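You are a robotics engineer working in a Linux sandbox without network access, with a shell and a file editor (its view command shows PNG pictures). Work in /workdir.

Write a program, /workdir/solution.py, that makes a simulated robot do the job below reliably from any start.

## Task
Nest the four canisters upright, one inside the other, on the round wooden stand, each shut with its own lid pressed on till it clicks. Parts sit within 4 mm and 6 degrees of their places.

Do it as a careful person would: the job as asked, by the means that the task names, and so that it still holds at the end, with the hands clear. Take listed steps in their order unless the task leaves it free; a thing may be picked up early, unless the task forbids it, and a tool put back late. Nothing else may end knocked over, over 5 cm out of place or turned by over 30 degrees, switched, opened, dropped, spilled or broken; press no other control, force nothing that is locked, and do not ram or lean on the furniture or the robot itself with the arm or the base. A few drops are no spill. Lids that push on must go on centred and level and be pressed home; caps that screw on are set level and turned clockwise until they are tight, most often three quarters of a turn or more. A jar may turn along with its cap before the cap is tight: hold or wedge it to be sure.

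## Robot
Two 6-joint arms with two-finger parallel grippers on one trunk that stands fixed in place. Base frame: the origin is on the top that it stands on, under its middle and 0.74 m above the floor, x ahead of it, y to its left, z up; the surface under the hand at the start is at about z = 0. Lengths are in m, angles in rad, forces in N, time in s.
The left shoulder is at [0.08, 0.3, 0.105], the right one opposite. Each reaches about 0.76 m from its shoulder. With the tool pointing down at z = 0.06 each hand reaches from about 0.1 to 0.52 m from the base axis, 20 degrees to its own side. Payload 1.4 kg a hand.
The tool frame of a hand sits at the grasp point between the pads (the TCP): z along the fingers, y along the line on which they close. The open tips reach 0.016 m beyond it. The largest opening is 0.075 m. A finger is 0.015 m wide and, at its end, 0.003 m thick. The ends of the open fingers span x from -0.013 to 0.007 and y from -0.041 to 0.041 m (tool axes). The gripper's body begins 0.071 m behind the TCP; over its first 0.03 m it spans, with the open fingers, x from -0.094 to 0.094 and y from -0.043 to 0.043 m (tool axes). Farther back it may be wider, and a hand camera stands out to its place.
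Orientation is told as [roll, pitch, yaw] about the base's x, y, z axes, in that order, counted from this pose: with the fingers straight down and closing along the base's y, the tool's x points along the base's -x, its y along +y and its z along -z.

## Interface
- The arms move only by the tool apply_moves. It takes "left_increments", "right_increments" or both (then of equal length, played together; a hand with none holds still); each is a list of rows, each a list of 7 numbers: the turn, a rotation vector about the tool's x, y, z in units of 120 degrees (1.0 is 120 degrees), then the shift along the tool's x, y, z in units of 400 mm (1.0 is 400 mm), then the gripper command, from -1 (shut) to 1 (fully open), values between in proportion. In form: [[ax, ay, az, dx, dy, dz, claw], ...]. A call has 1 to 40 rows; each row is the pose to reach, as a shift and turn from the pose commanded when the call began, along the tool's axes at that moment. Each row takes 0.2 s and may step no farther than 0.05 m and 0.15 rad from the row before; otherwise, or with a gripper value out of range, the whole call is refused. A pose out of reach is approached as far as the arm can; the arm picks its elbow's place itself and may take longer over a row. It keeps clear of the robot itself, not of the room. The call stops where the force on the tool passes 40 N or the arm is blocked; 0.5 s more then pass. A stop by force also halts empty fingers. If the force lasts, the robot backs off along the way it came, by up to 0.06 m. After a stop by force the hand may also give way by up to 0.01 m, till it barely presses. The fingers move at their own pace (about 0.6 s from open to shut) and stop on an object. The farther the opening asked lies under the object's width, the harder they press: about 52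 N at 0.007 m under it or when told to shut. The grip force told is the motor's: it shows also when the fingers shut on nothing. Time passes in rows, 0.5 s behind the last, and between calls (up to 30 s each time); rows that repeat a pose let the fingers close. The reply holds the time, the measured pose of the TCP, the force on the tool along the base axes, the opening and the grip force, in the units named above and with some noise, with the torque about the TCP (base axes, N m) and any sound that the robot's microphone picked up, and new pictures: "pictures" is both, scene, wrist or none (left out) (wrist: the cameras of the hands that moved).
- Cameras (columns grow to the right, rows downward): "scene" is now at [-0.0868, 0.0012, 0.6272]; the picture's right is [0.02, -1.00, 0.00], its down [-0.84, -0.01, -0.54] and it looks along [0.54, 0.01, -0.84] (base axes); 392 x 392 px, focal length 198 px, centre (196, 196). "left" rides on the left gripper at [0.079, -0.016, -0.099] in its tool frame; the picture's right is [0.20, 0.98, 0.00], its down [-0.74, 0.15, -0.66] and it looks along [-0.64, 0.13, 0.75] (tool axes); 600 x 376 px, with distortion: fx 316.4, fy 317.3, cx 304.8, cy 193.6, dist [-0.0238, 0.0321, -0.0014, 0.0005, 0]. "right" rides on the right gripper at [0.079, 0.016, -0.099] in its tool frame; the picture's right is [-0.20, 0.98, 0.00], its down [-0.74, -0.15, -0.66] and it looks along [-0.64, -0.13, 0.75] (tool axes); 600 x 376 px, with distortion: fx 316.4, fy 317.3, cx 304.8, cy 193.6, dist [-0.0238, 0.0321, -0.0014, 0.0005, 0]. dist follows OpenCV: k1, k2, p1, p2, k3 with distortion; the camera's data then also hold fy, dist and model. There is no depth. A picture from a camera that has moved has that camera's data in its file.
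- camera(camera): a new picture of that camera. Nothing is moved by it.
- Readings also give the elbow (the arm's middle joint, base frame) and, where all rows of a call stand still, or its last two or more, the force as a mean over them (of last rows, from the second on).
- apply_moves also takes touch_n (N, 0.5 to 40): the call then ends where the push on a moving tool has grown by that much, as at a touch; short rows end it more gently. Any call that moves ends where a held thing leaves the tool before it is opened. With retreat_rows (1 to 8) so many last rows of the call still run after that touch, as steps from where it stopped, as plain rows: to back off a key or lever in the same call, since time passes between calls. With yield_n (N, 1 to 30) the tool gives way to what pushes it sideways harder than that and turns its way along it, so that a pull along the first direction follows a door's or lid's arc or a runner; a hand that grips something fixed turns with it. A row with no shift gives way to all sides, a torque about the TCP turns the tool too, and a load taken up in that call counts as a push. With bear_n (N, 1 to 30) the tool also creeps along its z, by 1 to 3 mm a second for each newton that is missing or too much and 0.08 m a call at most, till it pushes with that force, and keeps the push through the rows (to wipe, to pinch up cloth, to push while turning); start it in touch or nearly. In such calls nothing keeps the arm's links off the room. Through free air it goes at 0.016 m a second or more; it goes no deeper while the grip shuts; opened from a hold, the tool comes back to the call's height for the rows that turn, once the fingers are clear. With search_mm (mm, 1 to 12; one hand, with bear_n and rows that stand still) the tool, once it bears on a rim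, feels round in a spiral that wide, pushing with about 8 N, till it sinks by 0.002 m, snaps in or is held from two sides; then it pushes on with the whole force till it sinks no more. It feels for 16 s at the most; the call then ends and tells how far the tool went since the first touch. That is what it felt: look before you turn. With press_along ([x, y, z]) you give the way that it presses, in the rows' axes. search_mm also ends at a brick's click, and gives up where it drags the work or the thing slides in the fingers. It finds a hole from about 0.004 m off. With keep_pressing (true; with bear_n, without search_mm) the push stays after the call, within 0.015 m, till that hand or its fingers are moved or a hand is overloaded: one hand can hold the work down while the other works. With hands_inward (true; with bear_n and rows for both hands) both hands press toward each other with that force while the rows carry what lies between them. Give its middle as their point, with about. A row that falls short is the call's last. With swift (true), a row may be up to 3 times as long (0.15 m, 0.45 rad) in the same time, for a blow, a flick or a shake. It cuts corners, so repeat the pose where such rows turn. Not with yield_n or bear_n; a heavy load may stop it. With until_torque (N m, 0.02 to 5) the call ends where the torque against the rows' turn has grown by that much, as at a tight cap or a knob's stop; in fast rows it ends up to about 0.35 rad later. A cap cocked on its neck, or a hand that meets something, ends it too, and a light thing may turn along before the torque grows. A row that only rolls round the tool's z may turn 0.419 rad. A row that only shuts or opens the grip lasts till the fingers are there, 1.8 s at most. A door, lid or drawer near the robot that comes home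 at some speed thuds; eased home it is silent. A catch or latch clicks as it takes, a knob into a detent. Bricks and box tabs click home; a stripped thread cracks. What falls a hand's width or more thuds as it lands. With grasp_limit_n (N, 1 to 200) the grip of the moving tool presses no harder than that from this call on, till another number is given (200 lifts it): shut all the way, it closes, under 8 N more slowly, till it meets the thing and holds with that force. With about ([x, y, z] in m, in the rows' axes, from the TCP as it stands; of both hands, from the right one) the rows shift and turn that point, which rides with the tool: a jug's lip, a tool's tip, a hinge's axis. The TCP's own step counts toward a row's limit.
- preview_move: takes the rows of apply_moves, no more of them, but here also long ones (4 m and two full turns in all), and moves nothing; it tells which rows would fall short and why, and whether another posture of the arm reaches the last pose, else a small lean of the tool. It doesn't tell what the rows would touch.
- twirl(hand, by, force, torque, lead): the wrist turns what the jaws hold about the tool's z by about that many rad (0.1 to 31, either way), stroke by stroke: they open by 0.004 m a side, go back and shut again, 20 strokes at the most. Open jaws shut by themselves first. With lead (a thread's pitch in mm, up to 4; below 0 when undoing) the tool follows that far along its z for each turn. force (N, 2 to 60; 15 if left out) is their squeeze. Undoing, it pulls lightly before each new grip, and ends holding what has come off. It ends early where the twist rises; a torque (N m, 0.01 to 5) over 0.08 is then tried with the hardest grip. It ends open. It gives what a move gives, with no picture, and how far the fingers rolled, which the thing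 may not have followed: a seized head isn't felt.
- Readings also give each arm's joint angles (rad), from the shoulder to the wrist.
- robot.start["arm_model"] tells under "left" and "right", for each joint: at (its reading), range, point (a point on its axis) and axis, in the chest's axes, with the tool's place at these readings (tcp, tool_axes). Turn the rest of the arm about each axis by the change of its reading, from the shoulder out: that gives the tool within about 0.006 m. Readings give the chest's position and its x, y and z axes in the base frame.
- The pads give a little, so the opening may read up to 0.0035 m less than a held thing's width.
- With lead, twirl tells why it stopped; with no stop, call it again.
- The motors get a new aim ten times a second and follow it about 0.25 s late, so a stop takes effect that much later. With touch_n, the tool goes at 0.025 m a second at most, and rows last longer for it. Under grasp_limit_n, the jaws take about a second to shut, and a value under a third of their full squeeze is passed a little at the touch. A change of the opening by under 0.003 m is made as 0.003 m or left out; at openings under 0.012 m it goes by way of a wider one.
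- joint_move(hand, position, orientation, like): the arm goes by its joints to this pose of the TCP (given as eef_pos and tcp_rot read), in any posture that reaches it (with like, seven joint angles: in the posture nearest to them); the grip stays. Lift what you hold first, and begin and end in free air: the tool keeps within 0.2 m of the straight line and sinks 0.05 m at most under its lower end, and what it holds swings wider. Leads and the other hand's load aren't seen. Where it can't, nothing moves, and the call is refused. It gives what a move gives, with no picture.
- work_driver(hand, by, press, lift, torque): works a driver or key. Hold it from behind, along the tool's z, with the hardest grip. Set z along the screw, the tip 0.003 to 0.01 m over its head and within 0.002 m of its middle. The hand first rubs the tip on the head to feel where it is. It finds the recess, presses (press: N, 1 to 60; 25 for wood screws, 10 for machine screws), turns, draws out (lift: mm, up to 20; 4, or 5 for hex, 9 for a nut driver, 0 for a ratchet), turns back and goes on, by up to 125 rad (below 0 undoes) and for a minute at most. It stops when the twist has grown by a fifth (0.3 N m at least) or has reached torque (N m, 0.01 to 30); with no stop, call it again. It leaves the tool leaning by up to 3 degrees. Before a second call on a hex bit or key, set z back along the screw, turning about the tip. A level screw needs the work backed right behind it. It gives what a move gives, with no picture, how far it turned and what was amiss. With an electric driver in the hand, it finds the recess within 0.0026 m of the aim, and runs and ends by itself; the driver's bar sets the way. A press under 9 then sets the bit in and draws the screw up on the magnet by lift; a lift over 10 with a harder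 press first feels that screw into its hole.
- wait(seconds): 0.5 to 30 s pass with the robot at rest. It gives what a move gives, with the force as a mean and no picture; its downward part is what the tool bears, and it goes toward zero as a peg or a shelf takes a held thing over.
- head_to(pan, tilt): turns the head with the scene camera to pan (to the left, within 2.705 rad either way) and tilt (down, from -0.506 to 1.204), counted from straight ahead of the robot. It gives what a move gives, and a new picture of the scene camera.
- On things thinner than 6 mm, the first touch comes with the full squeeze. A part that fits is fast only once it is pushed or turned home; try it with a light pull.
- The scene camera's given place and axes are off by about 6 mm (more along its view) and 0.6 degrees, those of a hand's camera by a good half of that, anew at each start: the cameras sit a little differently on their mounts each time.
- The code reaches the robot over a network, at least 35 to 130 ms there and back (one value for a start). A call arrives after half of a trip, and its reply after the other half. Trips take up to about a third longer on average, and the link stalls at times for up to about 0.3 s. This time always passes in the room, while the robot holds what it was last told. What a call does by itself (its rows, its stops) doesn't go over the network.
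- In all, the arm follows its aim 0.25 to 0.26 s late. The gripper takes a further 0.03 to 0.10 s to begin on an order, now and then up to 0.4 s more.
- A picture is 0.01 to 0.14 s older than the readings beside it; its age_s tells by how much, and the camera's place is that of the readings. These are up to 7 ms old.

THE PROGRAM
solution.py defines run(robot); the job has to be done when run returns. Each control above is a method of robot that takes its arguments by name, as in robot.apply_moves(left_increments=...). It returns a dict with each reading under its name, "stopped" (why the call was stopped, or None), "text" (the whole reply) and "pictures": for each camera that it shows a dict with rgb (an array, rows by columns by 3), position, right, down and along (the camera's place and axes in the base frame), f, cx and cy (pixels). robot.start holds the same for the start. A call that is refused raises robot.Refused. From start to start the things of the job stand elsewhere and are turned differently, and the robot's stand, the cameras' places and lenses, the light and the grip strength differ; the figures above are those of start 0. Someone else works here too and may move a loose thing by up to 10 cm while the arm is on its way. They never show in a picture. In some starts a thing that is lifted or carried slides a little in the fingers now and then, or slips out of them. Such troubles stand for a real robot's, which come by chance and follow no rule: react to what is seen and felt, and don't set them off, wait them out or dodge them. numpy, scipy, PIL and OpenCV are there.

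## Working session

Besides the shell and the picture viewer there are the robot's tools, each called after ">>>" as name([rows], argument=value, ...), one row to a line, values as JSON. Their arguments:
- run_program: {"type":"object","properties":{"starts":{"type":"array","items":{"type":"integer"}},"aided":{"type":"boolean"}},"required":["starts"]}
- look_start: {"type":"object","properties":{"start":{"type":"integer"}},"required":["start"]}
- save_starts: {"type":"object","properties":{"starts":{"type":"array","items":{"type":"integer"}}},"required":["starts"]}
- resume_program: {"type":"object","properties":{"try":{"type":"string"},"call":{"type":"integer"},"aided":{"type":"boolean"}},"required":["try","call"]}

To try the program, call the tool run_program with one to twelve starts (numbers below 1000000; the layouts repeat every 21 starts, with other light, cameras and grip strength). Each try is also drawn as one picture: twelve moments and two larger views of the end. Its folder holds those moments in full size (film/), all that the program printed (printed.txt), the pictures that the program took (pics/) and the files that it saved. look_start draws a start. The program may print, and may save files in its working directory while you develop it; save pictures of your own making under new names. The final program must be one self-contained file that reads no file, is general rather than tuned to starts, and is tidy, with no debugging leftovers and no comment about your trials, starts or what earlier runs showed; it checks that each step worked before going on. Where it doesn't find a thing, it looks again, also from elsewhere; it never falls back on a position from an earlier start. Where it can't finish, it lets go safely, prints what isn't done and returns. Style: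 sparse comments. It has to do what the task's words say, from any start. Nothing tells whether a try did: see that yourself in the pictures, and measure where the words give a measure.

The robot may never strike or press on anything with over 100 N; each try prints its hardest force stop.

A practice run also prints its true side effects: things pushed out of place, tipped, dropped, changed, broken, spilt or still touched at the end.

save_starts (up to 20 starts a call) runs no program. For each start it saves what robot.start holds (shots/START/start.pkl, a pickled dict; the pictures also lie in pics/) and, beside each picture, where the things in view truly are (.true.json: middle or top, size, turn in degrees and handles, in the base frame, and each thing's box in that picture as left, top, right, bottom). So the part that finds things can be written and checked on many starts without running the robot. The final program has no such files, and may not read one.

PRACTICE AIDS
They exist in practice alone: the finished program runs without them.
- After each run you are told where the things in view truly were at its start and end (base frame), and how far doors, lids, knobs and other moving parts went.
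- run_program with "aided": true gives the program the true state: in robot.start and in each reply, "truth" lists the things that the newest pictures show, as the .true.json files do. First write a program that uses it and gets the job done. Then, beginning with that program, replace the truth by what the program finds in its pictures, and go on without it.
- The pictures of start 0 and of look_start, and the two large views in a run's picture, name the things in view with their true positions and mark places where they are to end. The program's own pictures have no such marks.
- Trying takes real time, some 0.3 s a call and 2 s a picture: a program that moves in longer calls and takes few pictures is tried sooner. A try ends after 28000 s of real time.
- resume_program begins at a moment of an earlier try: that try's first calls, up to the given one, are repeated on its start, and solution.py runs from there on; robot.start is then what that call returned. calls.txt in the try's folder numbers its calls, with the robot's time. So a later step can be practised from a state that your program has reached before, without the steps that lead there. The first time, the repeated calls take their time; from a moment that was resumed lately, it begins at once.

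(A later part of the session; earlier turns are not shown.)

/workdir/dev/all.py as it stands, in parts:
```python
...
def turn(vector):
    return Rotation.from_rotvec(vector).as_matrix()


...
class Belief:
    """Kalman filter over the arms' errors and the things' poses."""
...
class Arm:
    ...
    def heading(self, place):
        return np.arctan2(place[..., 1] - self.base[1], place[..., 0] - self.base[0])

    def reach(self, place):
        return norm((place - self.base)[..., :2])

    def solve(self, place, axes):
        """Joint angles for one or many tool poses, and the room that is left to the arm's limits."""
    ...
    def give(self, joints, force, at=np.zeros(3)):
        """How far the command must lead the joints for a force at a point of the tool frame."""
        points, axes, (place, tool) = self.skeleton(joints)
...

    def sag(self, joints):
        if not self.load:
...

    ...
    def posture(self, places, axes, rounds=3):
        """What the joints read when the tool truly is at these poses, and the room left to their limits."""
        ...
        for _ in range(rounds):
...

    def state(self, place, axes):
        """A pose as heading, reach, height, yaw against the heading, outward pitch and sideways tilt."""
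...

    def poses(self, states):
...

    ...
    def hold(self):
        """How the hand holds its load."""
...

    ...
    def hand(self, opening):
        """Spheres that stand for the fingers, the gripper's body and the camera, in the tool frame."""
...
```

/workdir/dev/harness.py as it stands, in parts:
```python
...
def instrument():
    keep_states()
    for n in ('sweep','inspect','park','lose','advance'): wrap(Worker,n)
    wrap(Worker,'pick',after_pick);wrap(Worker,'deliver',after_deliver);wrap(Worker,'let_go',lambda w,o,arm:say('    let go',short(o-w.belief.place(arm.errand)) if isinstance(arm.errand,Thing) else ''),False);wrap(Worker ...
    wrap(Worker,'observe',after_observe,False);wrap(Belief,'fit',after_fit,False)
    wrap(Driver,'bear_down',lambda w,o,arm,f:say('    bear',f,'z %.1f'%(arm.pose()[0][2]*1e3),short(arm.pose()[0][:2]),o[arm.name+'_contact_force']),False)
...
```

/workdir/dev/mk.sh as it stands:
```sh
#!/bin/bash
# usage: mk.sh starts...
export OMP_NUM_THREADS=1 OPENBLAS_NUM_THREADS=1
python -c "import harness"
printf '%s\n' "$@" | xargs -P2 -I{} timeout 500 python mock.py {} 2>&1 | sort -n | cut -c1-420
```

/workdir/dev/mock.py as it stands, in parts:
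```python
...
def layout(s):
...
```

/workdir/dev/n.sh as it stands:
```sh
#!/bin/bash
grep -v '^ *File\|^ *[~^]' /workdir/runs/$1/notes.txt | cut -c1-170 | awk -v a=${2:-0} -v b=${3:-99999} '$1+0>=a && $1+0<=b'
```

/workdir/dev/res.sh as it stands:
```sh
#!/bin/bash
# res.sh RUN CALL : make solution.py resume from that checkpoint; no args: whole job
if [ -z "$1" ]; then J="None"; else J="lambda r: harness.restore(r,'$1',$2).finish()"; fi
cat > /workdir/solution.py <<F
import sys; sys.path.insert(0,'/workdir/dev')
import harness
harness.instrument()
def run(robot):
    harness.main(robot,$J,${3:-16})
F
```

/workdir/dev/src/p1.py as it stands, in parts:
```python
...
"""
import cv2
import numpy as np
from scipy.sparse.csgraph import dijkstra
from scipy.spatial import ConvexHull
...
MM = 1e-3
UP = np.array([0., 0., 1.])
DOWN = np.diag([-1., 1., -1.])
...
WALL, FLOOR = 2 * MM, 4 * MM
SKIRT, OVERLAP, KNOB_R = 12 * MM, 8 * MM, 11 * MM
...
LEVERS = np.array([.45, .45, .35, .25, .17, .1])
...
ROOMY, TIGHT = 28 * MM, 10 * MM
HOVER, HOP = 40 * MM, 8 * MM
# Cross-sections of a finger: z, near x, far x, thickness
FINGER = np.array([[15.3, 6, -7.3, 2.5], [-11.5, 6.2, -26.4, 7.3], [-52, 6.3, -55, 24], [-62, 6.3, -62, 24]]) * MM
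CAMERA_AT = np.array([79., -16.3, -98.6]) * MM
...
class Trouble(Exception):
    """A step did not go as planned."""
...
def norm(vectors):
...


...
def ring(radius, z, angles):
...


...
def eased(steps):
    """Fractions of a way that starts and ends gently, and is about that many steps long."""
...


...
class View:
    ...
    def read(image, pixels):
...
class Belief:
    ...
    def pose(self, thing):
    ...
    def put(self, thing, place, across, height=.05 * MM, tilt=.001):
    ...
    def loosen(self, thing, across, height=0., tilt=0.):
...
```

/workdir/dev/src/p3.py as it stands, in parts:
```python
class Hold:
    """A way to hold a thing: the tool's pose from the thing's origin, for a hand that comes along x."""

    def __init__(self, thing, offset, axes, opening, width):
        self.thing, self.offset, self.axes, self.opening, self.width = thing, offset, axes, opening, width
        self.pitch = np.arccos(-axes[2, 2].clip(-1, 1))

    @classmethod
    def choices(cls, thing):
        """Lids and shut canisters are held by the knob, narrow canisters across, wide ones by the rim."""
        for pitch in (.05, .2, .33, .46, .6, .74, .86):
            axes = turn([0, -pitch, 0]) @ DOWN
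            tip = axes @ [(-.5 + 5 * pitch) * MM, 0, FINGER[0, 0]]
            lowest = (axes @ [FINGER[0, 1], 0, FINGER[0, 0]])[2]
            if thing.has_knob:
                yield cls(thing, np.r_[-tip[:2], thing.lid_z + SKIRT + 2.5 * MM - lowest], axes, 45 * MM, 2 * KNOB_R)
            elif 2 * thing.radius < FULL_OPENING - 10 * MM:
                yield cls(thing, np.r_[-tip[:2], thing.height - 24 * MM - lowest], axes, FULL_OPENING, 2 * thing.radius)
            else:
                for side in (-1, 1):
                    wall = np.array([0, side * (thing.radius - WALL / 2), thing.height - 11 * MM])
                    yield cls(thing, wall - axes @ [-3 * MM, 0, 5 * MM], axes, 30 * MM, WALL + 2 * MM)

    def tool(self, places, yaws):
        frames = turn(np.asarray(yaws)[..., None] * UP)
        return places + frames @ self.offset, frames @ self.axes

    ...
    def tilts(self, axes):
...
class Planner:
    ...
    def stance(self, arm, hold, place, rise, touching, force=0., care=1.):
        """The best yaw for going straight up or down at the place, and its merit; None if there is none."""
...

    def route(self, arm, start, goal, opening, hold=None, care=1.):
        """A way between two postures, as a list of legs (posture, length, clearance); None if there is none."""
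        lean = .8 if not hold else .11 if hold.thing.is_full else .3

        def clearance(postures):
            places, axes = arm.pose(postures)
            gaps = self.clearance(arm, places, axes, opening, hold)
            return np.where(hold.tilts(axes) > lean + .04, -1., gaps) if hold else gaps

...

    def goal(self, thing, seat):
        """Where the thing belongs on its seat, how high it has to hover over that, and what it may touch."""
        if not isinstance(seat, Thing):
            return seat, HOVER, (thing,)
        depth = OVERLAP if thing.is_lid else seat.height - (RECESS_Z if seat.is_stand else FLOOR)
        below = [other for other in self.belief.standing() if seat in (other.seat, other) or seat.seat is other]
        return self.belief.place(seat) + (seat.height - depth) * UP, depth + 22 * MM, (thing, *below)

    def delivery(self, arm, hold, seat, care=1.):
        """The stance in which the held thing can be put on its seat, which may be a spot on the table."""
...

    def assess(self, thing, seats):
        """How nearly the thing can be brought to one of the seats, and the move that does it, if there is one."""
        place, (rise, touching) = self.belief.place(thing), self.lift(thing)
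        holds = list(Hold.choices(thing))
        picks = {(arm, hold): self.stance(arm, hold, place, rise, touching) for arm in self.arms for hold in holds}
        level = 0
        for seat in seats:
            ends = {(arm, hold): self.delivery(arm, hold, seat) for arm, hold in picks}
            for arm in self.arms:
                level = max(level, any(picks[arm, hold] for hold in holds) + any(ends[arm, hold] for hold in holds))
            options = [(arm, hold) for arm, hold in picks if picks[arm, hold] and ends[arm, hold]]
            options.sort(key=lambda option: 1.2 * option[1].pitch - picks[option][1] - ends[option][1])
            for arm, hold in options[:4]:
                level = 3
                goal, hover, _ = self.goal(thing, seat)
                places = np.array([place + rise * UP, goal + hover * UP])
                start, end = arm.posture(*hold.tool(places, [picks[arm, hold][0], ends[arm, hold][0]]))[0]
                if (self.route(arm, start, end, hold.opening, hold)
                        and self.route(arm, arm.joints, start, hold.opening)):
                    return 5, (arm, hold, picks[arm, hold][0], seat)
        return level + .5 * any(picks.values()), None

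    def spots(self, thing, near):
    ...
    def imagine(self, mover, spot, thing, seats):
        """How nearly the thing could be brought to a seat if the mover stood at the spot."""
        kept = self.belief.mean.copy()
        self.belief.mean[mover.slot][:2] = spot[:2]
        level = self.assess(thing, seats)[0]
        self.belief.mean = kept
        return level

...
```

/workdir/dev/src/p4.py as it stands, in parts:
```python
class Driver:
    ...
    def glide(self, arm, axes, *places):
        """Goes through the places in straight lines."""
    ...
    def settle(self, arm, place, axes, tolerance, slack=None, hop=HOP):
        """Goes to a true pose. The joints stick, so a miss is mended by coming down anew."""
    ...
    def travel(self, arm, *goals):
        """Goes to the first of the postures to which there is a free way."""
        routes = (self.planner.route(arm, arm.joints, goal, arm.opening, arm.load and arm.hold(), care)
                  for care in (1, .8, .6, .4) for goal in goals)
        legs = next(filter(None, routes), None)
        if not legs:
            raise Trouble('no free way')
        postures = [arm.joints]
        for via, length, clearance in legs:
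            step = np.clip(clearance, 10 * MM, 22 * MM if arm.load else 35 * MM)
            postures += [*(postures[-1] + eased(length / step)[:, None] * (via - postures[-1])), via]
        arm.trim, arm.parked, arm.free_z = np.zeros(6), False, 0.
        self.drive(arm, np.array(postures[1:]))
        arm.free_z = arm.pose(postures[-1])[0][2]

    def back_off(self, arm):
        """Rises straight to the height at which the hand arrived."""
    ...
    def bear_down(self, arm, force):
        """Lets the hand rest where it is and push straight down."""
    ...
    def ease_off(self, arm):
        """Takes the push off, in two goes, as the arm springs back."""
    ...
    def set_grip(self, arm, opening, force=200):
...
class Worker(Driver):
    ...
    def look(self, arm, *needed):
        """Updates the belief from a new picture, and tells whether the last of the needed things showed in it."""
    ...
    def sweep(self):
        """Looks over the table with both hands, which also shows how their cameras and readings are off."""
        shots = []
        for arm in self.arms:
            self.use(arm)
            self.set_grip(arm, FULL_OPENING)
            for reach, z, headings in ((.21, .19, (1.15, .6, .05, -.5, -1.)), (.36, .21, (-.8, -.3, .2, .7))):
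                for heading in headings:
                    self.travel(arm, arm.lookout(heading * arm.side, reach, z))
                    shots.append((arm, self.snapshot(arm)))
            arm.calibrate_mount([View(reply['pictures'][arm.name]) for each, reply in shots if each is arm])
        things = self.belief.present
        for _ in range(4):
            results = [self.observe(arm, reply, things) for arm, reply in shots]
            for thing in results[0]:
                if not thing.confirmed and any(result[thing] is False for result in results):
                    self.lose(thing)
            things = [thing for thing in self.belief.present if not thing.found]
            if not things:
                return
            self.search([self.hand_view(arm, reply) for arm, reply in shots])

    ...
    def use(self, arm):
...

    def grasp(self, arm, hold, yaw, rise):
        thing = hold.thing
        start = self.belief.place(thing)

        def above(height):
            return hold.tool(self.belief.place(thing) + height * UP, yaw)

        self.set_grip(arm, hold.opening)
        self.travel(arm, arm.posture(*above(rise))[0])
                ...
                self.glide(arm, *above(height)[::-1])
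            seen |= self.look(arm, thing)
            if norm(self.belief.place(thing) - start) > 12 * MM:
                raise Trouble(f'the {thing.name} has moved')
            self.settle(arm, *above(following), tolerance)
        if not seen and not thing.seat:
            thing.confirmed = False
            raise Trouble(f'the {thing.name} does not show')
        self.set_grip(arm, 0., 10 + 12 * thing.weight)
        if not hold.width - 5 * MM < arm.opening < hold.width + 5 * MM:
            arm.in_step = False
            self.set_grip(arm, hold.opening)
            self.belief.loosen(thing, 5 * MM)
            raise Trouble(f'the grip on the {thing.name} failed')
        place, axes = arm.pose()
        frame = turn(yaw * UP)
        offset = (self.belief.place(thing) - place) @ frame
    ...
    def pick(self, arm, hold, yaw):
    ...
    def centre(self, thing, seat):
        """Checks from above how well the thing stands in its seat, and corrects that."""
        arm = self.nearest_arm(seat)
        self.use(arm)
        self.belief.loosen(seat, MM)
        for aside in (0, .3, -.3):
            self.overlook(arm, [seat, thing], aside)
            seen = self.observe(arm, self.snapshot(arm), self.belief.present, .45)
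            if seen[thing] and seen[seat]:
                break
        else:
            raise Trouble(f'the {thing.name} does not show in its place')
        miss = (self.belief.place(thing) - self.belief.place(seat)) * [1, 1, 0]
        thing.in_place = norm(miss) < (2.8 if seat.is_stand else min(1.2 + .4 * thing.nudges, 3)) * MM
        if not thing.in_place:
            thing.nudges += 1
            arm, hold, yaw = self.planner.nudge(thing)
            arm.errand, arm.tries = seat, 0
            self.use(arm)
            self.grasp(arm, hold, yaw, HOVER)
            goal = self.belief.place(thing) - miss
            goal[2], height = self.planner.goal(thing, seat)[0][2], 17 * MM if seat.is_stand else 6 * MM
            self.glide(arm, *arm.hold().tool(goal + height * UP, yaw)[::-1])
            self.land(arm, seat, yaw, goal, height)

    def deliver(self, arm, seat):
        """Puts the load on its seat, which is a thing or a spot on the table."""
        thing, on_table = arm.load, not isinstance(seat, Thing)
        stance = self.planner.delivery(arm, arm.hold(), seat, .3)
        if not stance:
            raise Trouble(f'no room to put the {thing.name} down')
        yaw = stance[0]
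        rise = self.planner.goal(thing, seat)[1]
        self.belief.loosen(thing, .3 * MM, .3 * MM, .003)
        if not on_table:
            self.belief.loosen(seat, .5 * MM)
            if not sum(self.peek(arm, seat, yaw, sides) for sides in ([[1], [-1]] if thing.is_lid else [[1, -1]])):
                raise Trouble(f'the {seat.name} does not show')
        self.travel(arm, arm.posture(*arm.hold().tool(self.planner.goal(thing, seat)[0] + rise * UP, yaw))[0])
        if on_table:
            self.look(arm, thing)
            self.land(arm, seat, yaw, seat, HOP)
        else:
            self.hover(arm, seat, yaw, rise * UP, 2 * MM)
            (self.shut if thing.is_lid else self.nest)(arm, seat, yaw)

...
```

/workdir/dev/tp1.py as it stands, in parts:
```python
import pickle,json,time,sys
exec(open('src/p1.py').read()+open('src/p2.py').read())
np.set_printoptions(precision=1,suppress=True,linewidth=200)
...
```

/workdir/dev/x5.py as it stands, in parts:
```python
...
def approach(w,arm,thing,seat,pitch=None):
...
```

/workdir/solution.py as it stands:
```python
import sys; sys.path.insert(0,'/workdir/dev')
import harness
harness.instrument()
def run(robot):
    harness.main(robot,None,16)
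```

```bash
cd /workdir/dev && python - <<'E'
p=open('src/p3.py').read()
a=p.index("    def route(self");b=p.index("    def goal(self")
new='''    def waypoints(self, arm, start, goal, lean, count):
        """Random postures over the start, over the goal and in between."""
        random = self.belief.random
        first, last = (arm.state(*arm.pose(posture)) for posture in (start, goal))
        low, high = sorted([first[2], last[2]])
        parts = random.uniform(-.5, 1.5, count).clip(0, 1)
        states = first + parts[:, None] * (last - first)
        states[:, :4] += random.normal(size=(count, 4)) * [.25, .1, 0, .4] * random.random((count, 1))
        states[::2, 1] += (parts * (1 - parts) * random.uniform(-1, 1, count))[::2]
        states[:, 2] = random.uniform(low, max(high, .27), count)
        states[::3, 2] = high
        states[:, 4] += lean * random.random(count) ** 2
        postures, room = arm.posture(*arm.poses(states), 1)
        return postures[room > .03]

    @staticmethod
    def cheapest(postures, least, clearance, neighbours):
        """The best way from the first posture to the last: its postures' numbers and its legs' clearances."""
        lengths = norm((postures[:, None] - postures) * LEVERS)
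        linked = lengths.argsort(1).argsort(1) <= neighbours * np.r_[3, np.ones(len(postures) - 2), 3][:, None]
        costs, checked = csr_matrix((linked | linked.T) * (lengths + .03)), {}
        for _ in range(400):
            totals, following = dijkstra(costs, indices=len(postures) - 1, return_predecessors=True)
            if totals[0] > 50:
                break
            nodes = [0]
            while following[nodes[-1]] >= 0:
                nodes.append(following[nodes[-1]])
            legs = list(zip(nodes, nodes[1:]))
            if all(leg in checked for leg in legs):
                return nodes, [checked[leg] for leg in legs]
            for a, b in set(legs) - set(checked):
                gaps = clearance(np.linspace(postures[a], postures[b], int(lengths[a, b] / (15 * MM)) + 3))
                checked[a, b] = checked[b, a] = gaps.min()
                cramped = lengths[a, b] * 6 * np.maximum(1 - gaps / ROOMY, 0).mean()
                costs[a, b] = costs[b, a] = costs[a, b] + (cramped if gaps.min() > min(least[[a, b]]) else 100)
        return None

    def route(self, arm, start, goal, opening, hold=None, cares=(2., 1.)):
        """A way between two postures, as a list of legs (posture, clearance); None if there is none."""
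        lean = .8 if not hold else .11 if hold.thing.is_full else .3

        def clearance(postures):
            places, axes = arm.pose(postures)
            gaps = self.clearance(arm, places, axes, opening, hold)
            return np.where(hold.tilts(axes) > lean + .04, -1., gaps) if hold else gaps

        for care in cares:
            postures = np.vstack([start, self.waypoints(arm, start, goal, lean, 150 if care > 1 else 2000), goal])
            gaps = clearance(postures)
            keep = np.r_[True, gaps[1:-1] > TIGHT * care + 3 * MM, True]
            postures, least = postures[keep], np.minimum(gaps[keep] - MM, TIGHT * care)
            way = self.cheapest(postures, least, clearance, 12)
            if way:
                postures = postures[way[0]]
                nodes, gaps = self.cheapest(postures, least[way[0]], clearance, len(postures))
                return list(zip(postures[nodes[1:]], gaps))
        return None

'''
p=p[:a]+new+p[b:]
p=p.replace("def assess(self, thing, seats):","def assess(self, thing, seats, care=1.):")
p=p.replace("self.stance(arm, hold, place, rise, touching) for arm in self.arms for hold in holds}","self.stance(arm, hold, place, rise, touching, 0., care)\n                 for arm in self.arms for hold in holds}")
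p=p.replace("self.delivery(arm, hold, seat) for arm, hold in picks}","self.delivery(arm, hold, seat, care) for arm, hold in picks}")
p=p.replace("level = self.assess(thing, seats)[0]","level = self.assess(thing, seats, 1.3)[0]")
open('src/p3.py','w').write(p)
p=open('src/p1.py').read()
p=p.replace("from scipy.sparse.csgraph import","from scipy.sparse import csr_matrix\nfrom scipy.sparse.csgraph import")
open('src/p1.py','w').write(p)
p=open('src/p4.py').read()
p=p.replace("""arm.load and arm.hold(), care)
                  for care in (1, .8, .6, .4) for goal in goals)""","""arm.load and arm.hold(), cares)
                  for cares in ((2., 1.), (.7, .4)) for goal in goals)""")
p=p.replace("""        for via, length, clearance in legs:
            step =""","""        for via, clearance in legs:
            length, step = norm((via - postures[-1]) * LEVERS), """)
p=p.replace("LEVERS),  np.clip","LEVERS), np.clip")
open('src/p4.py','w').write(p)
E
grep -n "length, step" -A2 src/p4.py; time ./mk.sh 1 3 6 8 12 17 19 20 9 15
```

```text
107:            length, step = norm((via - postures[-1]) * LEVERS), np.clip(clearance, 10 * MM, 22 * MM if arm.load else 35 * MM)
108-            postures += [*(postures[-1] + eased(length / step)[:, None] * (via - postures[-1])), via]
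109-        arm.trim, arm.parked, arm.free_z = np.zeros(6), False, 0.
1 OK   l:tin/0.60 r:cof/0.05>(0.18,-0.08) l:tea/0.60 l:sma/0.20 r:sug/0.60>(0.44,-0.18) r:cof/0.33 l:med/0.05>(0.16,0.08) r:med/0.20 l:flo/0.74>(0.40,0.48) l:flo/0.20 l:sug/0.86>(0.40,0.48) l:sug/0.46 l:lar/0.20 15s
3 OK   l:tea/0.33>(0.34,-0.12) r:tin/0.05 l:tea/0.46 l:sma/0.33 l:sug/0.60>(0.22,0.60) l:cof/0.33 l:med/0.20 l:flo/0.33 l:sug/0.46 l:lar/0.20 13s
6 OK   r:tea/0.05>(0.30,-0.02) l:tin/0.05 l:tea/0.05 r:sma/0.33 r:cof/0.33 r:med/0.05 r:flo/0.20 r:sug/0.46 r:lar/0.33 10s
8 OK   l:tin/0.33 r:cof/0.46>(0.42,0.06) l:tea/0.33 l:sma/0.20 l:sug/0.46>(0.28,0.60) l:cof/0.33 l:med/0.20 l:flo/0.33 l:sug/0.46 l:lar/0.20 14s
9 OK   l:tea/0.60>(0.18,0.06) r:tin/0.05 r:tea/0.33 l:sma/0.20>(0.18,0.08) r:sma/0.20 r:cof/0.46 r:med/0.20 r:flo/0.60 r:sug/0.46 r:lar/0.20 12s
12 OK   r:tin/0.60 r:tea/0.60 r:sma/0.46 r:sug/0.60>(0.44,-0.42) r:cof/0.60 r:med/0.20 r:flo/0.60 r:sug/0.60 r:lar/0.20 10s
15 OK   l:tea/0.05>(0.32,0.00) r:tin/0.05 r:tea/0.20 l:sma/0.05>(0.34,0.00) r:sma/0.05 r:cof/0.60 r:med/0.33 l:flo/0.60 r:sug/0.46 r:lar/0.20 12s
17 OK   l:tea/0.05>(0.30,0.02) r:tin/0.33 r:tea/0.20 r:sma/0.20 r:sug/0.46>(0.30,-0.04) r:cof/0.33 r:med/0.20 r:flo/0.60 r:sug/0.46 r:lar/0.20 12s
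19 OK   l:tea/0.05>(0.34,-0.02) r:tin/0.05 r:tea/0.20 r:sma/0.20 r:cof/0.60 r:med/0.46 r:flo/0.86>(0.26,0.04) r:flo/0.20 r:sug/0.46 r:lar/0.20 11s
20 OK   l:tin/0.33 r:cof/0.05>(0.22,-0.06) l:tea/0.33 l:sma/0.05 l:sug/0.74>(0.42,-0.16) r:cof/0.33 l:med/0.05>(0.20,-0.04) r:med/0.20 l:flo/0.33 r:sug/0.20>(0.20,-0.06) l:sug/0.46 l:lar/0.20 16s
real	1m10.665s
user	2m7.010s
sys	0m1.234s
```

```bash
cd /workdir/dev && time ./mk.sh $(seq 0 83) > /tmp/mk1.txt; grep -c OK /tmp/mk1.txt; grep -v OK /tmp/mk1.txt | cut -c1-330; awk '{print NF}' /tmp/mk1.txt | sort -n | tail -3
```

```text
66
5 FAIL  r:tea/0.05>(0.32,0.00) l:tin/0.20 l:tea/0.20 r:sma/0.46>(0.34,0.02) l:sma/0.05 l:cof/0.33 r:med/0.05 r:flo/0.20 r:sug/0.60 TROUBLE STUCK no way to bring the large lid to the flour canister 12s
10 FAIL  r:tea/0.05>(0.22,0.04) l:tin/0.05 l:tea/0.05 TROUBLE STUCK no way to bring the small lid to the coffee canister 9s
11 FAIL  TROUBLE STUCK no way to bring the tiny lid to the tea canister 20s
14 FAIL  r:tea/0.74>(0.18,0.04) l:tin/0.05 r:tea/0.05 TROUBLE STUCK no way to bring the small lid to the coffee canister 10s
26 FAIL tea r:tea/0.46>(0.32,0.00) l:tin/0.20 l:tea/0.20 r:sma/0.46>(0.34,0.02) l:sma/0.05 l:cof/0.33 r:med/0.05 r:flo/0.20 r:sug/0.60 TROUBLE STUCK no way to bring the large lid to the flour canister 12s
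31 FAIL lar r:tea/0.05>(0.22,0.04) l:tin/0.05 l:tea/0.05 TROUBLE STUCK no way to bring the small lid to the coffee canister 8s
32 FAIL lar TROUBLE STUCK no way to bring the tiny lid to the tea canister 20s
35 FAIL flo r:tea/0.60>(0.18,0.04) l:tin/0.05 r:tea/0.05 TROUBLE STUCK no way to bring the small lid to the coffee canister 9s
47 FAIL flo r:flo/0.20>(0.32,-0.44) r:tea/0.05>(0.32,0.00) l:tin/0.20 l:tea/0.20 r:sma/0.46>(0.34,0.02) l:sma/0.05 l:cof/0.33 r:med/0.05 r:flo/0.20 r:sug/0.60 TROUBLE STUCK no way to bring the large lid to the flour canister 16s
52 FAIL tin r:tea/0.05>(0.22,0.04) l:tin/0.05 l:tea/0.05 TROUBLE STUCK no way to bring the small lid to the coffee canister 9s
53 FAIL sma TROUBLE STUCK no way to bring the tiny lid to the tea canister 19s
56 FAIL cof r:tea/0.74>(0.18,0.02) l:tin/0.05 r:tea/0.05 TROUBLE STUCK no way to bring the small lid to the coffee canister 9s
60 FAIL sug r:tin/0.46 r:tea/0.46 r:sma/0.33 TROUBLE STUCK no way to bring the coffee canister to the sugar canister 20s
67 FAIL sma r:tea/0.74>(0.44,0.12) l:tin/0.05 l:tea/0.20 TROUBLE STUCK no way to bring the small lid to the coffee canister 8s
68 FAIL tea r:tea/0.46>(0.32,0.00) l:tin/0.20 l:tea/0.20 r:sma/0.46>(0.34,0.02) l:sma/0.05 l:cof/0.33 r:med/0.05 r:flo/0.20 r:sug/0.60 TROUBLE STUCK no way to bring the large lid to the flour canister 10s
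73 FAIL tea r:tea/0.05>(0.22,0.04) l:tin/0.05 l:tea/0.05 TROUBLE STUCK no way to bring the small lid to the coffee canister 7s
74 FAIL lar TROUBLE STUCK no way to bring the tiny lid to the tea canister 16s
77 FAIL flo r:tea/0.60>(0.18,0.04) l:tin/0.05 r:tea/0.05 TROUBLE STUCK no way to bring the small lid to the coffee canister 8s
26
26
27
real	8m39.369s
user	16m49.088s
sys	0m7.578s
```

```bash
cd /workdir/dev && cat > r1.py <<'E'
from mock import *
B=Belief();arm=Arm('left',B)
def table(z,opening):
    print('tip z',z,'opening',opening)
    for roll in (0,.8,1.2,1.57,1.8,1.95,-1.57,-1.95):
        out=[]
        for pitch in (.7,.8,.9,1.,1.1,1.2,1.3,1.4,1.5):
            ax=turn([0,-pitch,0])@DOWN@turn([0,0,roll])
            mid,rad=arm.hand(opening);H=mid@ax.T
            tip=np.array([0,0,.0153])@ax.T
            r=np.arange(.4,.82,.002);pl=arm.base+np.c_[r,0*r,z+0*r]-tip
            j,room=arm.solve(pl,np.tile(ax,(len(r),1,1)))
            low=(H[:,2]-rad)[rad>0].min()+z-tip[2];lowf=H[rad==0,2].min()+z-tip[2]
            ok=room>.03
            out.append('%.1f:%3d-%3d b%3d f%2d'%(pitch,r[ok].min()*1e3,r[ok].max()*1e3,low*1e3,lowf*1e3) if ok.any() else '%.1f:     -          '%pitch)
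        print('%5.2f'%roll,' | '.join(out))
table(.017,0);table(.045,0)
E
python r1.py; sed -n 1,3p /dev/null; python - <<'E'
import sys; sys.path.insert(0,'/workdir/dev')
from mock import *
for s in (5,10,11,14): print(s,{n[:3]:p[:2].round(3).tolist() for n,p in layout(s).items()})
E
```

```text
tip z 0.017 opening 0
 0.00 0.7:400-642 b 32 f13 | 0.8:400-668 b 18 f12 | 0.9:400-692 b  4 f12 | 1.0:400-712 b -8 f11 | 1.1:400-732 b-22 f11 | 1.2:400-750 b-36 f11 | 1.3:400-764 b-49 f11 | 1.4:400-774 b-62 f11 | 1.5:484-780 b-74 f11
 0.80 0.7:400-654 b 40 f13 | 0.8:400-678 b 27 f12 | 0.9:400-700 b 14 f12 | 1.0:400-722 b  1 f11 | 1.1:400-740 b-11 f11 | 1.2:400-754 b-24 f11 | 1.3:400-766 b-37 f11 | 1.4:422-774 b-50 f 7 | 1.5:500-780 b-62 f 0
 1.20 0.7:400-666 b 54 f14 | 0.8:400-690 b 43 f13 | 0.9:400-712 b 32 f13 | 1.0:400-730 b 20 f13 | 1.1:400-746 b  8 f12 | 1.2:400-760 b -3 f12 | 1.3:400-770 b-15 f11 | 1.4:450-776 b-27 f 4 | 1.5:518-778 b-39 f-2
 1.57 0.7:400-680 b 52 f15 | 0.8:400-702 b 44 f15 | 0.9:400-722 b 35 f15 | 1.0:400-740 b 26 f14 | 1.1:400-754 b 17 f14 | 1.2:400-766 b  7 f14 | 1.3:400-774 b -1 f11 | 1.4:474-778 b-10 f 4 | 1.5:534-778 b-19 f-2
 1.80 0.7:400-690 b 40 f14 | 0.8:400-712 b 31 f14 | 0.9:400-730 b 21 f13 | 1.0:400-746 b 11 f13 | 1.1:400-760 b  0 f13 | 1.2:400-770 b -9 f 7 | 1.3:418-776 b-19 f 0 | 1.4:486-778 b-28 f-6 | 1.5:542-776 b-37 f-14
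 1.95 0.7:400-696 b 33 f13 | 0.8:400-716 b 23 f13 | 0.9:400-734 b 12 f13 | 1.0:400-750 b  2 f12 | 1.1:400-762 b -8 f 9 | 1.2:400-772 b-18 f 1 | 1.3:430-778 b-29 f-6 | 1.4:494-778 b-39 f-14 | 1.5:548-776 b-48 f-22
-1.57 0.7:400-680 b 52 f15 | 0.8:400-702 b 44 f15 | 0.9:400-722 b 35 f15 | 1.0:400-740 b 26 f14 | 1.1:400-754 b 17 f14 | 1.2:400-766 b  7 f14 | 1.3:400-774 b -1 f11 | 1.4:474-778 b-10 f 4 | 1.5:534-778 b-19 f-2
-1.95 0.7:400-696 b 33 f13 | 0.8:400-716 b 23 f13 | 0.9:400-734 b 12 f13 | 1.0:400-750 b  2 f12 | 1.1:400-762 b -8 f 9 | 1.2:400-772 b-18 f 1 | 1.3:430-778 b-29 f-6 | 1.4:494-778 b-39 f-14 | 1.5:548-776 b-48 f-22
tip z 0.045 opening 0
 0.00 0.7:400-634 b 60 f41 | 0.8:400-660 b 46 f40 | 0.9:400-684 b 32 f40 | 1.0:400-708 b 19 f39 | 1.1:400-728 b  5 f39 | 1.2:400-746 b -8 f39 | 1.3:400-762 b-21 f39 | 1.4:400-772 b-34 f39 | 1.5:430-780 b-46 f39
 0.80 0.7:400-646 b 68 f41 | 0.8:400-670 b 55 f40 | 0.9:400-694 b 42 f40 | 1.0:400-716 b 29 f39 | 1.1:400-736 b 16 f39 | 1.2:400-752 b  3 f39 | 1.3:400-764 b -9 f39 | 1.4:400-774 b-22 f35 | 1.5:458-780 b-34 f28
 1.20 0.7:400-658 b 82 f42 | 0.8:400-684 b 71 f41 | 0.9:400-706 b 60 f41 | 1.0:400-726 b 48 f41 | 1.1:400-744 b 36 f40 | 1.2:400-758 b 24 f40 | 1.3:400-770 b 12 f39 | 1.4:400-776 b  0 f32 | 1.5:482-780 b-11 f25
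 1.57 0.7:400-674 b 80 f43 | 0.8:400-696 b 72 f43 | 0.9:400-718 b 63 f43 | 1.0:400-736 b 54 f42 | 1.1:400-752 b 45 f42 | 1.2:400-764 b 35 f42 | 1.3:400-774 b 26 f39 | 1.4:430-780 b 17 f32 | 1.5:504-780 b  8 f25
 1.80 0.7:400-684 b 68 f42 | 0.8:400-706 b 59 f42 | 0.9:400-726 b 49 f41 | 1.0:400-744 b 39 f41 | 1.1:400-758 b 28 f41 | 1.2:400-768 b 18 f35 | 1.3:400-776 b  8 f28 | 1.4:450-780 b  0 f21 | 1.5:516-780 b -9 f13
 1.95 0.7:400-690 b 61 f41 | 0.8:400-712 b 51 f41 | 0.9:400-730 b 40 f41 | 1.0:400-748 b 30 f40 | 1.1:400-762 b 19 f37 | 1.2:400-772 b  9 f29 | 1.3:400-778 b -1 f21 | 1.4:460-782 b-11 f13 | 1.5:524-780 b-20 f 5
-1.57 0.7:400-674 b 80 f43 | 0.8:400-696 b 72 f43 | 0.9:400-718 b 63 f43 | 1.0:400-736 b 54 f42 | 1.1:400-752 b 45 f42 | 1.2:400-764 b 35 f42 | 1.3:400-774 b 26 f39 | 1.4:430-780 b 17 f32 | 1.5:504-780 b  8 f25
-1.95 0.7:400-690 b 61 f41 | 0.8:400-712 b 51 f41 | 0.9:400-730 b 40 f41 | 1.0:400-748 b 30 f40 | 1.1:400-762 b 19 f37 | 1.2:400-772 b  9 f29 | 1.3:400-778 b -1 f21 | 1.4:460-782 b-11 f13 | 1.5:524-780 b-20 f 5
5 {'sta': [0.459, -0.156], 'flo': [0.314, -0.404], 'sug': [0.166, -0.075], 'cof': [0.389, 0.183], 'tea': [0.396, -0.593], 'lar': [0.678, 0.001], 'med': [0.505, -0.335], 'sma': [0.559, -0.484], 'tin': [0.523, 0.171]}
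10 {'sta': [0.425, -0.25], 'flo': [0.203, -0.42], 'sug': [0.242, -0.125], 'cof': [0.341, 0.131], 'tea': [0.29, -0.576], 'lar': [0.559, -0.025], 'med': [0.551, -0.439], 'sma': [0.656, -0.59], 'tin': [0.49, 0.209]}
11 {'sta': [0.424, -0.213], 'flo': [0.312, -0.459], 'sug': [0.212, -0.166], 'cof': [0.152, 0.002], 'tea': [0.741, -0.571], 'lar': [0.354, 0.055], 'med': [0.541, -0.408], 'sma': [0.745, -0.333], 'tin': [0.088, 0.117]}
14 {'sta': [0.407, -0.159], 'flo': [0.418, -0.505], 'sug': [0.243, -0.307], 'cof': [0.168, -0.107], 'tea': [0.591, -0.56], 'lar': [0.341, 0.085], 'med': [0.612, -0.241], 'sma': [0.825, -0.394], 'tin': [0.195, 0.181]}
```

View /workdir/shots/14/pics/000_scene.png

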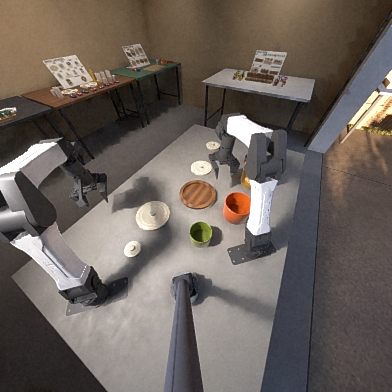

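```bash
cd /workdir/dev && python - <<'E'
p=open('src/p3.py').read()
p=p.replace('''    def tool(self, places, yaws):''','''    @classmethod
    def touches(cls, thing):
        """A fingertip can rest on the near side of a lid, or on the far rim of a canister."""
        for pitch, side in product((.7, .8, .9, 1., 1.1, 1.2), (-1, 1)):
            axes = turn([0, -pitch, 0]) @ DOWN @ turn(side * np.pi / 2 * UP)
            tip = FINGER[0, 0] * axes[:, 2] - FINGER[0, 3] * np.sin(pitch) * UP
            spot = (ring(.66 * thing.radius, SKIRT, np.pi) if thing.is_lid
                    else ring(thing.radius - WALL / 2, thing.height, side * .8))
            yield cls(thing, spot - tip, axes, 0., 0.)

    def tool(self, places, yaws):''')
p=p.replace('''    def assess(self''','''    def drag(self, thing):
        """The best move that draws a thing nearer with a fingertip; None if there is none."""
        place, best = self.belief.place(thing), (30 * MM, None)
        for arm, hold, aside in product(self.arms, Hold.touches(thing), (0, -.3, .3, -.6, .6)):
            if thing.lid or thing.seat or not .56 < arm.reach(place) < .85:
                continue
            yaw, lengths = arm.heading(place), np.arange(0, arm.reach(place) - .5, 10 * MM)
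            path = np.vstack([place + HOVER / 2 * UP, place - ring(lengths, 0, yaw + aside + 0 * lengths)])
            places, axes = hold.tool(path, np.full(len(path), yaw))
            gaps = self.clearance(arm, places, axes, 0., hold, (thing,))
            count = np.cumprod((arm.posture(places, axes, 1)[1] > .03) & (gaps > TIGHT)).sum()
            if count > 2:
                gain = arm.reach(place) - arm.reach(path[count - 1])
                merit = gain + 3 * (min(gaps[:count].min(), ROOMY) - TIGHT) - .05 * (hold.pitch - .7)
                best = (merit, (arm, hold, yaw, path[count - 1])) if merit > best[0] else best
        return best[1]

    def assess(self''')
p=p.replace('''        return level + .5 * any(picks.values()), None
''','''        move = None if any(picks.values()) else self.drag(thing)
        return (4, move) if move else (level + .5 * any(picks.values()), None)
''')
open('src/p3.py','w').write(p)
p=open('src/p1.py').read()
p=p.replace('import cv2\n','from itertools import product\n\nimport cv2\n')
open('src/p1.py','w').write(p)
p=open('src/p4.py').read()
a=p.index("    def grasp(self");b=p.index("        self.set_grip(arm, 0., 10 + 12")
p=p[:a]+'''    def approach(self, arm, hold, yaw, rise):
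        """Brings the fingers down to the thing, looking at it on the way."""
        thing = hold.thing
        start = self.belief.place(thing)

        def above(height):
            return hold.tool(self.belief.place(thing) + height * UP, yaw)

        self.set_grip(arm, hold.opening)
        self.travel(arm, arm.posture(*above(rise))[0])
        self.belief.loosen(thing, .5 * MM)
        seen = False
        for height, following, tolerance in ((HOVER, 5 * MM, 2 * MM), (5 * MM, 0., MM)):
            if height < rise and not seen:
                self.glide(arm, *above(height)[::-1])
            seen |= self.look(arm, thing)
            if norm(self.belief.place(thing) - start) > 12 * MM:
                raise Trouble(f'the {thing.name} has moved')
            self.settle(arm, *above(following), tolerance)
        if not seen and not thing.seat:
            thing.confirmed = False
            raise Trouble(f'the {thing.name} does not show')

    def drag(self, arm, hold, yaw, spot):
        """Presses a fingertip on the thing and draws it to the spot."""
        thing = hold.thing
        self.approach(arm, hold, yaw, HOVER / 2)
        start, tip = self.belief.place(thing), arm.pose()[0]
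        self.bear_down(arm, DRAG_FORCE)
        path = start + eased(norm(spot - start) / (10 * MM))[:, None] * (spot - start)
        postures = arm.posture(*hold.tool(path, np.full(len(path), yaw)))[0]
        push = DRAG_FORCE * (.5 * (spot - start) / norm(spot - start) - UP)
        self.send(arm, postures + arm.sag(postures) + arm.give(postures, push))
        self.ease_off(arm)
        self.belief.put(thing, start + (arm.pose()[0] - tip) * [1, 1, 0], 10 * MM)
        thing.confirmed = False
        self.back_off(arm)

    def grasp(self, arm, hold, yaw, rise):
        thing = hold.thing
        self.approach(arm, hold, yaw, rise)
'''+p[b:]
p=p.replace('''        self.use(arm)
        self.pick(arm, hold, yaw)
''','''        self.use(arm)
        if not hold.opening:
            return self.drag(*move)
        self.pick(arm, hold, yaw)
''')
open('src/p4.py','w').write(p)
p=open('src/p1.py').read()
p=p.replace('HOVER, HOP = 40 * MM, 8 * MM\n','HOVER, HOP = 40 * MM, 8 * MM\nDRAG_FORCE = 3.\n')
open('src/p1.py','w').write(p)
p=open('mock.py').read()
p=p.replace('''    def deliver(s''','''    def drag(s,arm,hold,yaw,spot):
        s.w=0;s.notes.append('%s:DRAG %s/%.2f>(%.2f,%.2f)'%(arm.name[0],hold.thing.name[:3],hold.pitch,*spot[:2]));super().drag(arm,hold,yaw,spot);s.belief.put(hold.thing,spot,.001);hold.thing.confirmed=True
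    def send(s,arm,j,**k): arm.joints=arm.command=j[-1]-arm.give(j[-1],-3*UP)
    def deliver(s''')
open('mock.py','w').write(p)
p=open('harness.py').read()
p=p.replace("'lose','advance')","'lose','advance','drag')")
open('harness.py','w').write(p)
E
./mk.sh 5 10 11 14 60 67
```

```text
5 OK   r:tea/0.05>(0.32,0.00) l:tin/0.20 l:tea/0.20 r:sma/0.46>(0.34,0.02) l:sma/0.05 l:cof/0.33 r:med/0.05 r:flo/0.20 r:sug/0.60 l:DRAG lar/0.70>(0.52,0.08) r:lar/0.60 8s
10 OK   r:tea/0.05>(0.22,0.04) l:tin/0.05 l:tea/0.05 r:DRAG sma/0.70>(0.50,-0.57) r:sma/0.46 r:cof/0.46 r:med/0.46 r:flo/0.20 r:sug/0.60 r:lar/0.60 8s
11 OK   r:flo/0.60>(0.60,-0.26) r:DRAG tea/1.20>(0.51,-0.55) r:tin/0.60 r:tea/0.46 r:flo/0.60>(0.34,-0.44) r:DRAG sma/0.70>(0.58,-0.27) r:sma/0.33 r:cof/0.33 r:med/0.33 r:flo/0.20 r:sug/0.60 r:lar/0.33 23s
14 OK   r:tea/0.74>(0.18,0.04) l:tin/0.05 r:tea/0.05 r:flo/0.20>(0.16,0.08) r:DRAG sma/1.20>(0.56,-0.44) r:sma/0.33 r:cof/0.33 r:med/0.46 r:flo/0.20 r:sug/0.60 r:lar/0.33 18s
60 OK  sug r:tin/0.46 r:tea/0.46 r:sma/0.33 r:DRAG sug/0.90>(0.55,-0.45) r:cof/0.60 r:med/0.46 r:flo/0.46 r:sug/0.60 r:lar/0.20 10s
67 OK  sma r:tea/0.74>(0.44,0.12) l:tin/0.05 l:tea/0.20 r:DRAG sma/0.70>(0.56,-0.23) r:sma/0.60 l:cof/0.46 r:med/0.60 r:flo/0.20 r:sug/0.60 r:lar/0.20 9s
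```

```bash
cd /workdir/dev && python - <<'E'
p=open('src/p4.py').read()
p=p.replace("""            self.glide(arm, *arm.hold().tool(goal + height * UP, yaw)[::-1])
            self.land""","""            for place in (goal + miss, goal):
                self.glide(arm, *arm.hold().tool(place + height * UP, yaw)[::-1])
            self.land""")
open('src/p4.py','w').write(p)
E
python -c "import harness"; ./res.sh
```

```text
(no output)
```

>>> run_program(starts=[11,14], aided=true)

```text
start 11: the program ran to its end; ended at 9847 s after 3968 calls; force stops 0; side effects: none; picture: runs/025_start11/film.png
truly, at the start (base frame, m): wooden stand middle [0.424, -0.213, 0.011], turned -137.0 degrees; flour canister middle [0.312, -0.459, 0.062], turned -140.0 degrees; sugar canister middle [0.212, -0.166, 0.048], turned 138.0 degrees; coffee canister middle [0.152, 0.002, 0.035], turned 163.0 degrees; tea canister middle [0.741, -0.571, 0.021], turned -26.0 degrees; large canister lid middle [0.354, 0.055, 0.014], turned 15.0 degrees; medium canister lid middle [0.541, -0.408, 0.014], turned -42.0 degrees; small canister lid middle [0.745, -0.333, 0.014], turned 166.0 degrees; tiny canister lid middle [0.088, 0.117, 0.014], turned 87.0 degrees
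truly, at the end (base frame, m): wooden stand middle [0.424, -0.213, 0.011], turned -137.0 degrees; flour canister middle [0.598, -0.26, 0.062], turned -100.0 degrees; sugar canister middle [0.212, -0.166, 0.048], turned 138.0 degrees; coffee canister middle [0.152, 0.002, 0.035], turned 163.0 degrees; large canister lid middle [0.354, 0.055, 0.014], turned 15.0 degrees; medium canister lid middle [0.541, -0.408, 0.014], turned -42.0 degrees; tiny canister lid middle [0.088, 0.117, 0.014], turned 87.0 degrees
1956 T inspect the hand is held up; 3968 calls 3969 pics 1917 real 7362 cpu 994

start 14: the program ran to its end; ended at 2477 s after 908 calls; force stops 0; side effects: none; picture: runs/025_start14/film.png
truly, at the start (base frame, m): wooden stand middle [0.407, -0.159, 0.011], turned 135.0 degrees; flour canister middle [0.418, -0.505, 0.062], turned -138.0 degrees; sugar canister middle [0.243, -0.307, 0.048], turned -24.0 degrees; coffee canister middle [0.168, -0.107, 0.035], turned -57.0 degrees; tea canister middle [0.591, -0.56, 0.021], turned 138.0 degrees; large canister lid middle [0.341, 0.085, 0.014], turned 51.0 degrees; medium canister lid middle [0.612, -0.241, 0.014], turned 58.0 degrees; small canister lid middle [0.825, -0.394, 0.014], turned -131.0 degrees; tiny canister lid middle [0.195, 0.181, 0.014], turned 39.0 degrees
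truly, at the end (base frame, m): wooden stand middle [0.407, -0.159, 0.011], turned 135.0 degrees; flour canister middle [0.417, -0.506, 0.062], turned -138.0 degrees; sugar canister middle [0.276, -0.341, 0.048], turned -35.0 degrees; coffee canister middle [0.169, -0.108, 0.035], turned -58.0 degrees; tea canister middle [0.168, -0.109, 0.025], turned -118.0 degrees; large canister lid middle [0.341, 0.085, 0.014], turned 51.0 degrees; medium canister lid middle [0.612, -0.241, 0.014], turned 58.0 degrees; small canister lid middle [0.784, -0.391, 0.014], turned -132.0 degrees; tiny canister lid middle [0.168, -0.109, 0.052], turned 2.0 degrees
168 => tea [-1. -1. 4.] nudges 2; 908 calls 909 pics 241 real 1898 cpu 110
```

```bash
cd /workdir/dev; ./n.sh 025_start11 45 135 | head -120; echo ......; ./n.sh 025_start14 165 290 | grep -v "see " | head -70
```

```text
 47     see 
 47     see 
 47     see lar+51/81/9.3
 47     see lar+47/72/5.2 sta+55/30/11.1
 47     see cof+60/47/5.2 lar+53/83/2.2 sug+66/36/3.7 sta+59/67/1.9
 47     see lar+60/89/1.7 sug+65/55/2.0 sta+55/53/1.9
 47     see 
 47     see 
 47     see 
 47     see flo+57/60/4.4
 47     see flo+68/52/6.6 sta+55/38/2.1 med+46/79/9.3 sma+58/88/3.4
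 47     see flo+72/40/1.9 sta+63/61/1.4 med+54/86/0.4 sma+57/88/0.3
 47     see sug+70/79/2.9 sta+64/53/1.6 lar+60/92/1.5 med+55/84/2.3
 47     see sug+64/84/2.7 cof+68/42/2.1 tin+63/91/5.5 sta+62/66/1.6 lar+61/89/1.5
 47     see lar+63/94/2.8 sta+66/74/1.4
 47     see sta+62/89/0.5 med+49/78/0.7 sma+57/87/1.0 tea+60/75/8.6
 47     see flo+62/84/0.9 sta+51/79/1.1 med+57/87/0.4 sma+62/86/0.6 tea+65/75/0.4
 47     see flo+66/85/1.0 med+65/90/1.0 tea+64/73/0.9
 47 advance tiny lid tea
 47 park left
 47 pick right flour p0.60 y-77 -0.578
 50     see flo+54/88/1.9
 53     see flo+65/62/1.4
 57     see flo+56/63/5.5
 57     held [   6.8   76.3 -114.1  -13.    14. ] planned [   5.3   77.  -114.4] w 3.5 lag [-4.  -2.2 -5.3 14.6 -2.5 -1.1]
 57 deliver right [ 600. -260.    0.]
 60     see flo+53/77/4.8 sma+49/68/4.2 tea+61/65/1.2
 63     let go 
 65 advance tiny lid tea
 65 park left
 65 drag right tea p1.20 y21 -0.385 [ 509.3 -555.2    0. ]
 69     see tea+39/37/7.7
 73     see 
 76     bear 3.0 z 49.1 [ 751.3 -559.5] [0.5, 0.4, 3.0]
 78     bear 0.0 z 14.9 [ 511.9 -532.6] [0.6, 0.4, 0.0]
 79     bear 0.0 z 15.1 [ 512.3 -532. ] [-0.1, 0.5, -0.3]
 81 inspect tea
 81 park left
 84     MISS tea 0/0/0.3 off by 179
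 84     see tea-0/0/0.3
 84 lose tea
 84 park left
 84 park right
 87 search [2]
 87     found [('tea', 13)]
 87 inspect tea
 87 park left
 89     MISS tea 26/46/7.2 off by 15
 89     see tea-26/46/7.2
 89 lose tea
 89 park left
 89 park right
 92 search [2]
 92     found [('tea', 16)]
 92 inspect tea
 92 park left
 94     MISS tea 25/55/23.2 off by 18
 94     see tea-25/55/23.2
 94 lose tea
 94 sweep
 94 park right
114 park left
134     see 
134     see 
134     see lar+52/78/1.1
134     see lar+49/77/1.3 sta+51/32/0.9
134     see cof+62/44/1.9 lar+49/76/1.1 sug+62/27/1.7 sta+58/64/1.1
134     see lar+57/78/0.8 sug+62/58/2.1 sta+55/52/1.3 flo+68/64/8.8
134     see flo+66/53/3.1
134     see 
134     see 
134     see 
134     see sta+55/42/1.3 med+51/80/0.5 sma+57/88/0.7
134     see sta+64/59/1.1 med+57/86/0.8 flo+50/25/1.8 sma+57/83/0.6
134     see sug+65/78/2.0 sta+64/58/0.7 lar+60/93/0.4 med+60/87/0.7
134     see sug+65/82/2.3 cof+69/43/1.4 tin+64/91/0.3 sta+62/60/1.3 lar+63/95/1.0
134     see lar+63/94/1.6 sta+64/76/1.0
134     see sta+61/88/0.8 flo+64/49/6.4 med+54/77/1.4
134     see med+61/87/0.5 flo+69/45/1.9 sma+59/87/1.6
134     see med+68/89/1.4
134 search [18]
134     found [('tea', 12)]
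134     see 
134     see 
134     see 
134     see 
134     see 
134     see 
134     see 
134     see 
134     see 
134     see 
134     see 
134     see 
134     see 
134     see 
134     see 
134     MISS tea 22/47/2.5 off by 15
134     see tea-22/47/2.5
134     see tea?32/62/4.4
134     MISS tea 22/61/5.2 off by 15
134     see tea-22/61/5.2
134 lose tea
134 search [18]
134     found [('tea', 34)]
134     see 
134     see 
134     see 
134     see 
134     see 
134     see 
134     see 
134     see 
134     see 
134     see 
134     see 
134     see 
134     see 
134     see 
134     see 
......
166 advance tea coffee
166 park left
168     check tea true [-1. -1.  4.] tilt 0 believed [-1.4 -0.6  4. ]
168     => tea [-1. -1.  4.] tilt 0 nudges 2
168 advance small lid coffee
168 park left
168 pick right sugar p0.05 y-61 -0.035
177     held [  7.3  59.7 -89.5  -1.4  -5.7] planned [  3.2  61.  -89.8] w 5.0 lag [ -5.4  -2.8 -10.9   6.2  -2.2  -3.8]
177 deliver right [ 280. -340.    0.]
182     let go 
184 advance small lid coffee
184 park left
184 drag right small lid p1.10 y0 -0.122 [ 702.5 -336.9   -0. ]
195     bear 3.0 z 18.7 [ 784.1 -387.9] [-0.7, 0.1, 1.9]
197     bear 0.0 z 10.4 [ 654.6 -334.1] [1.1, -0.7, 0.1]
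198     bear 0.0 z 10.5 [ 654.7 -334.3] [-0.2, -0.9, 0.2]
200 inspect small lid
200 park left
202     MISS small lid 4/8/14.2 off by 130
202 lose small lid
202 park left
202 park right
205 search [2]
205     found [('sma', 24)]
205 inspect small lid
205 park left
207 advance small lid coffee
207 park left
207 drag right small lid p1.10 y0 -0.119 [ 701.2 -334.8   -0. ]
216     bear 3.0 z 19.4 [ 779.4 -387.6] [2.1, -0.4, 0.7]
218     bear 0.0 z 11.7 [ 654.  -332.4] [0.6, 0.1, 0.2]
219     bear 0.0 z 12.1 [ 654.  -333.2] [2.4, -1.0, -1.4]
221 inspect small lid
221 park left
224     MISS small lid 4/8/18.9 off by 128
224 lose small lid
224 park left
224 park right
227 search [2]
227     found [('sma', 24)]
227 inspect small lid
227 park left
229 advance small lid coffee
229 park left
229 drag right small lid p1.00 y0 -0.120 [ 656.7 -372.2   -0. ]
239     bear 3.0 z 20.6 [ 778.8 -386.9] [3.0, -1.6, 0.7]
241     bear 0.0 z 11.8 [ 609.3 -369.2] [-0.2, 0.3, -0.6]
242     bear 0.0 z 12.4 [ 609.5 -369.7] [1.0, -0.4, 0.8]
244 inspect small lid
244 park left
247     MISS small lid 3/8/23.8 off by 160
247 lose small lid
247 park left
247 park right
250 search [2]
250     found [('sma', 23)]
250 inspect small lid
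250 park left
252 advance small lid coffee
252 park left
252 drag right small lid p1.00 y0 -0.117 [ 653.1 -369.6   -0. ]
261     bear 3.0 z 20.1 [ 774.9 -385.7] [-6.2, 0.5, 1.7]
263     bear 0.0 z 11.8 [ 606.1 -365.7] [1.5, 0.1, 0.5]
264     bear 0.0 z 11.9 [ 606.1 -365.9] [1.1, 0.0, 0.4]
266 inspect small lid
266 park left
269     MISS small lid 3/9/24.0 off by 159
269 lose small lid
269 park left
269 park right
```

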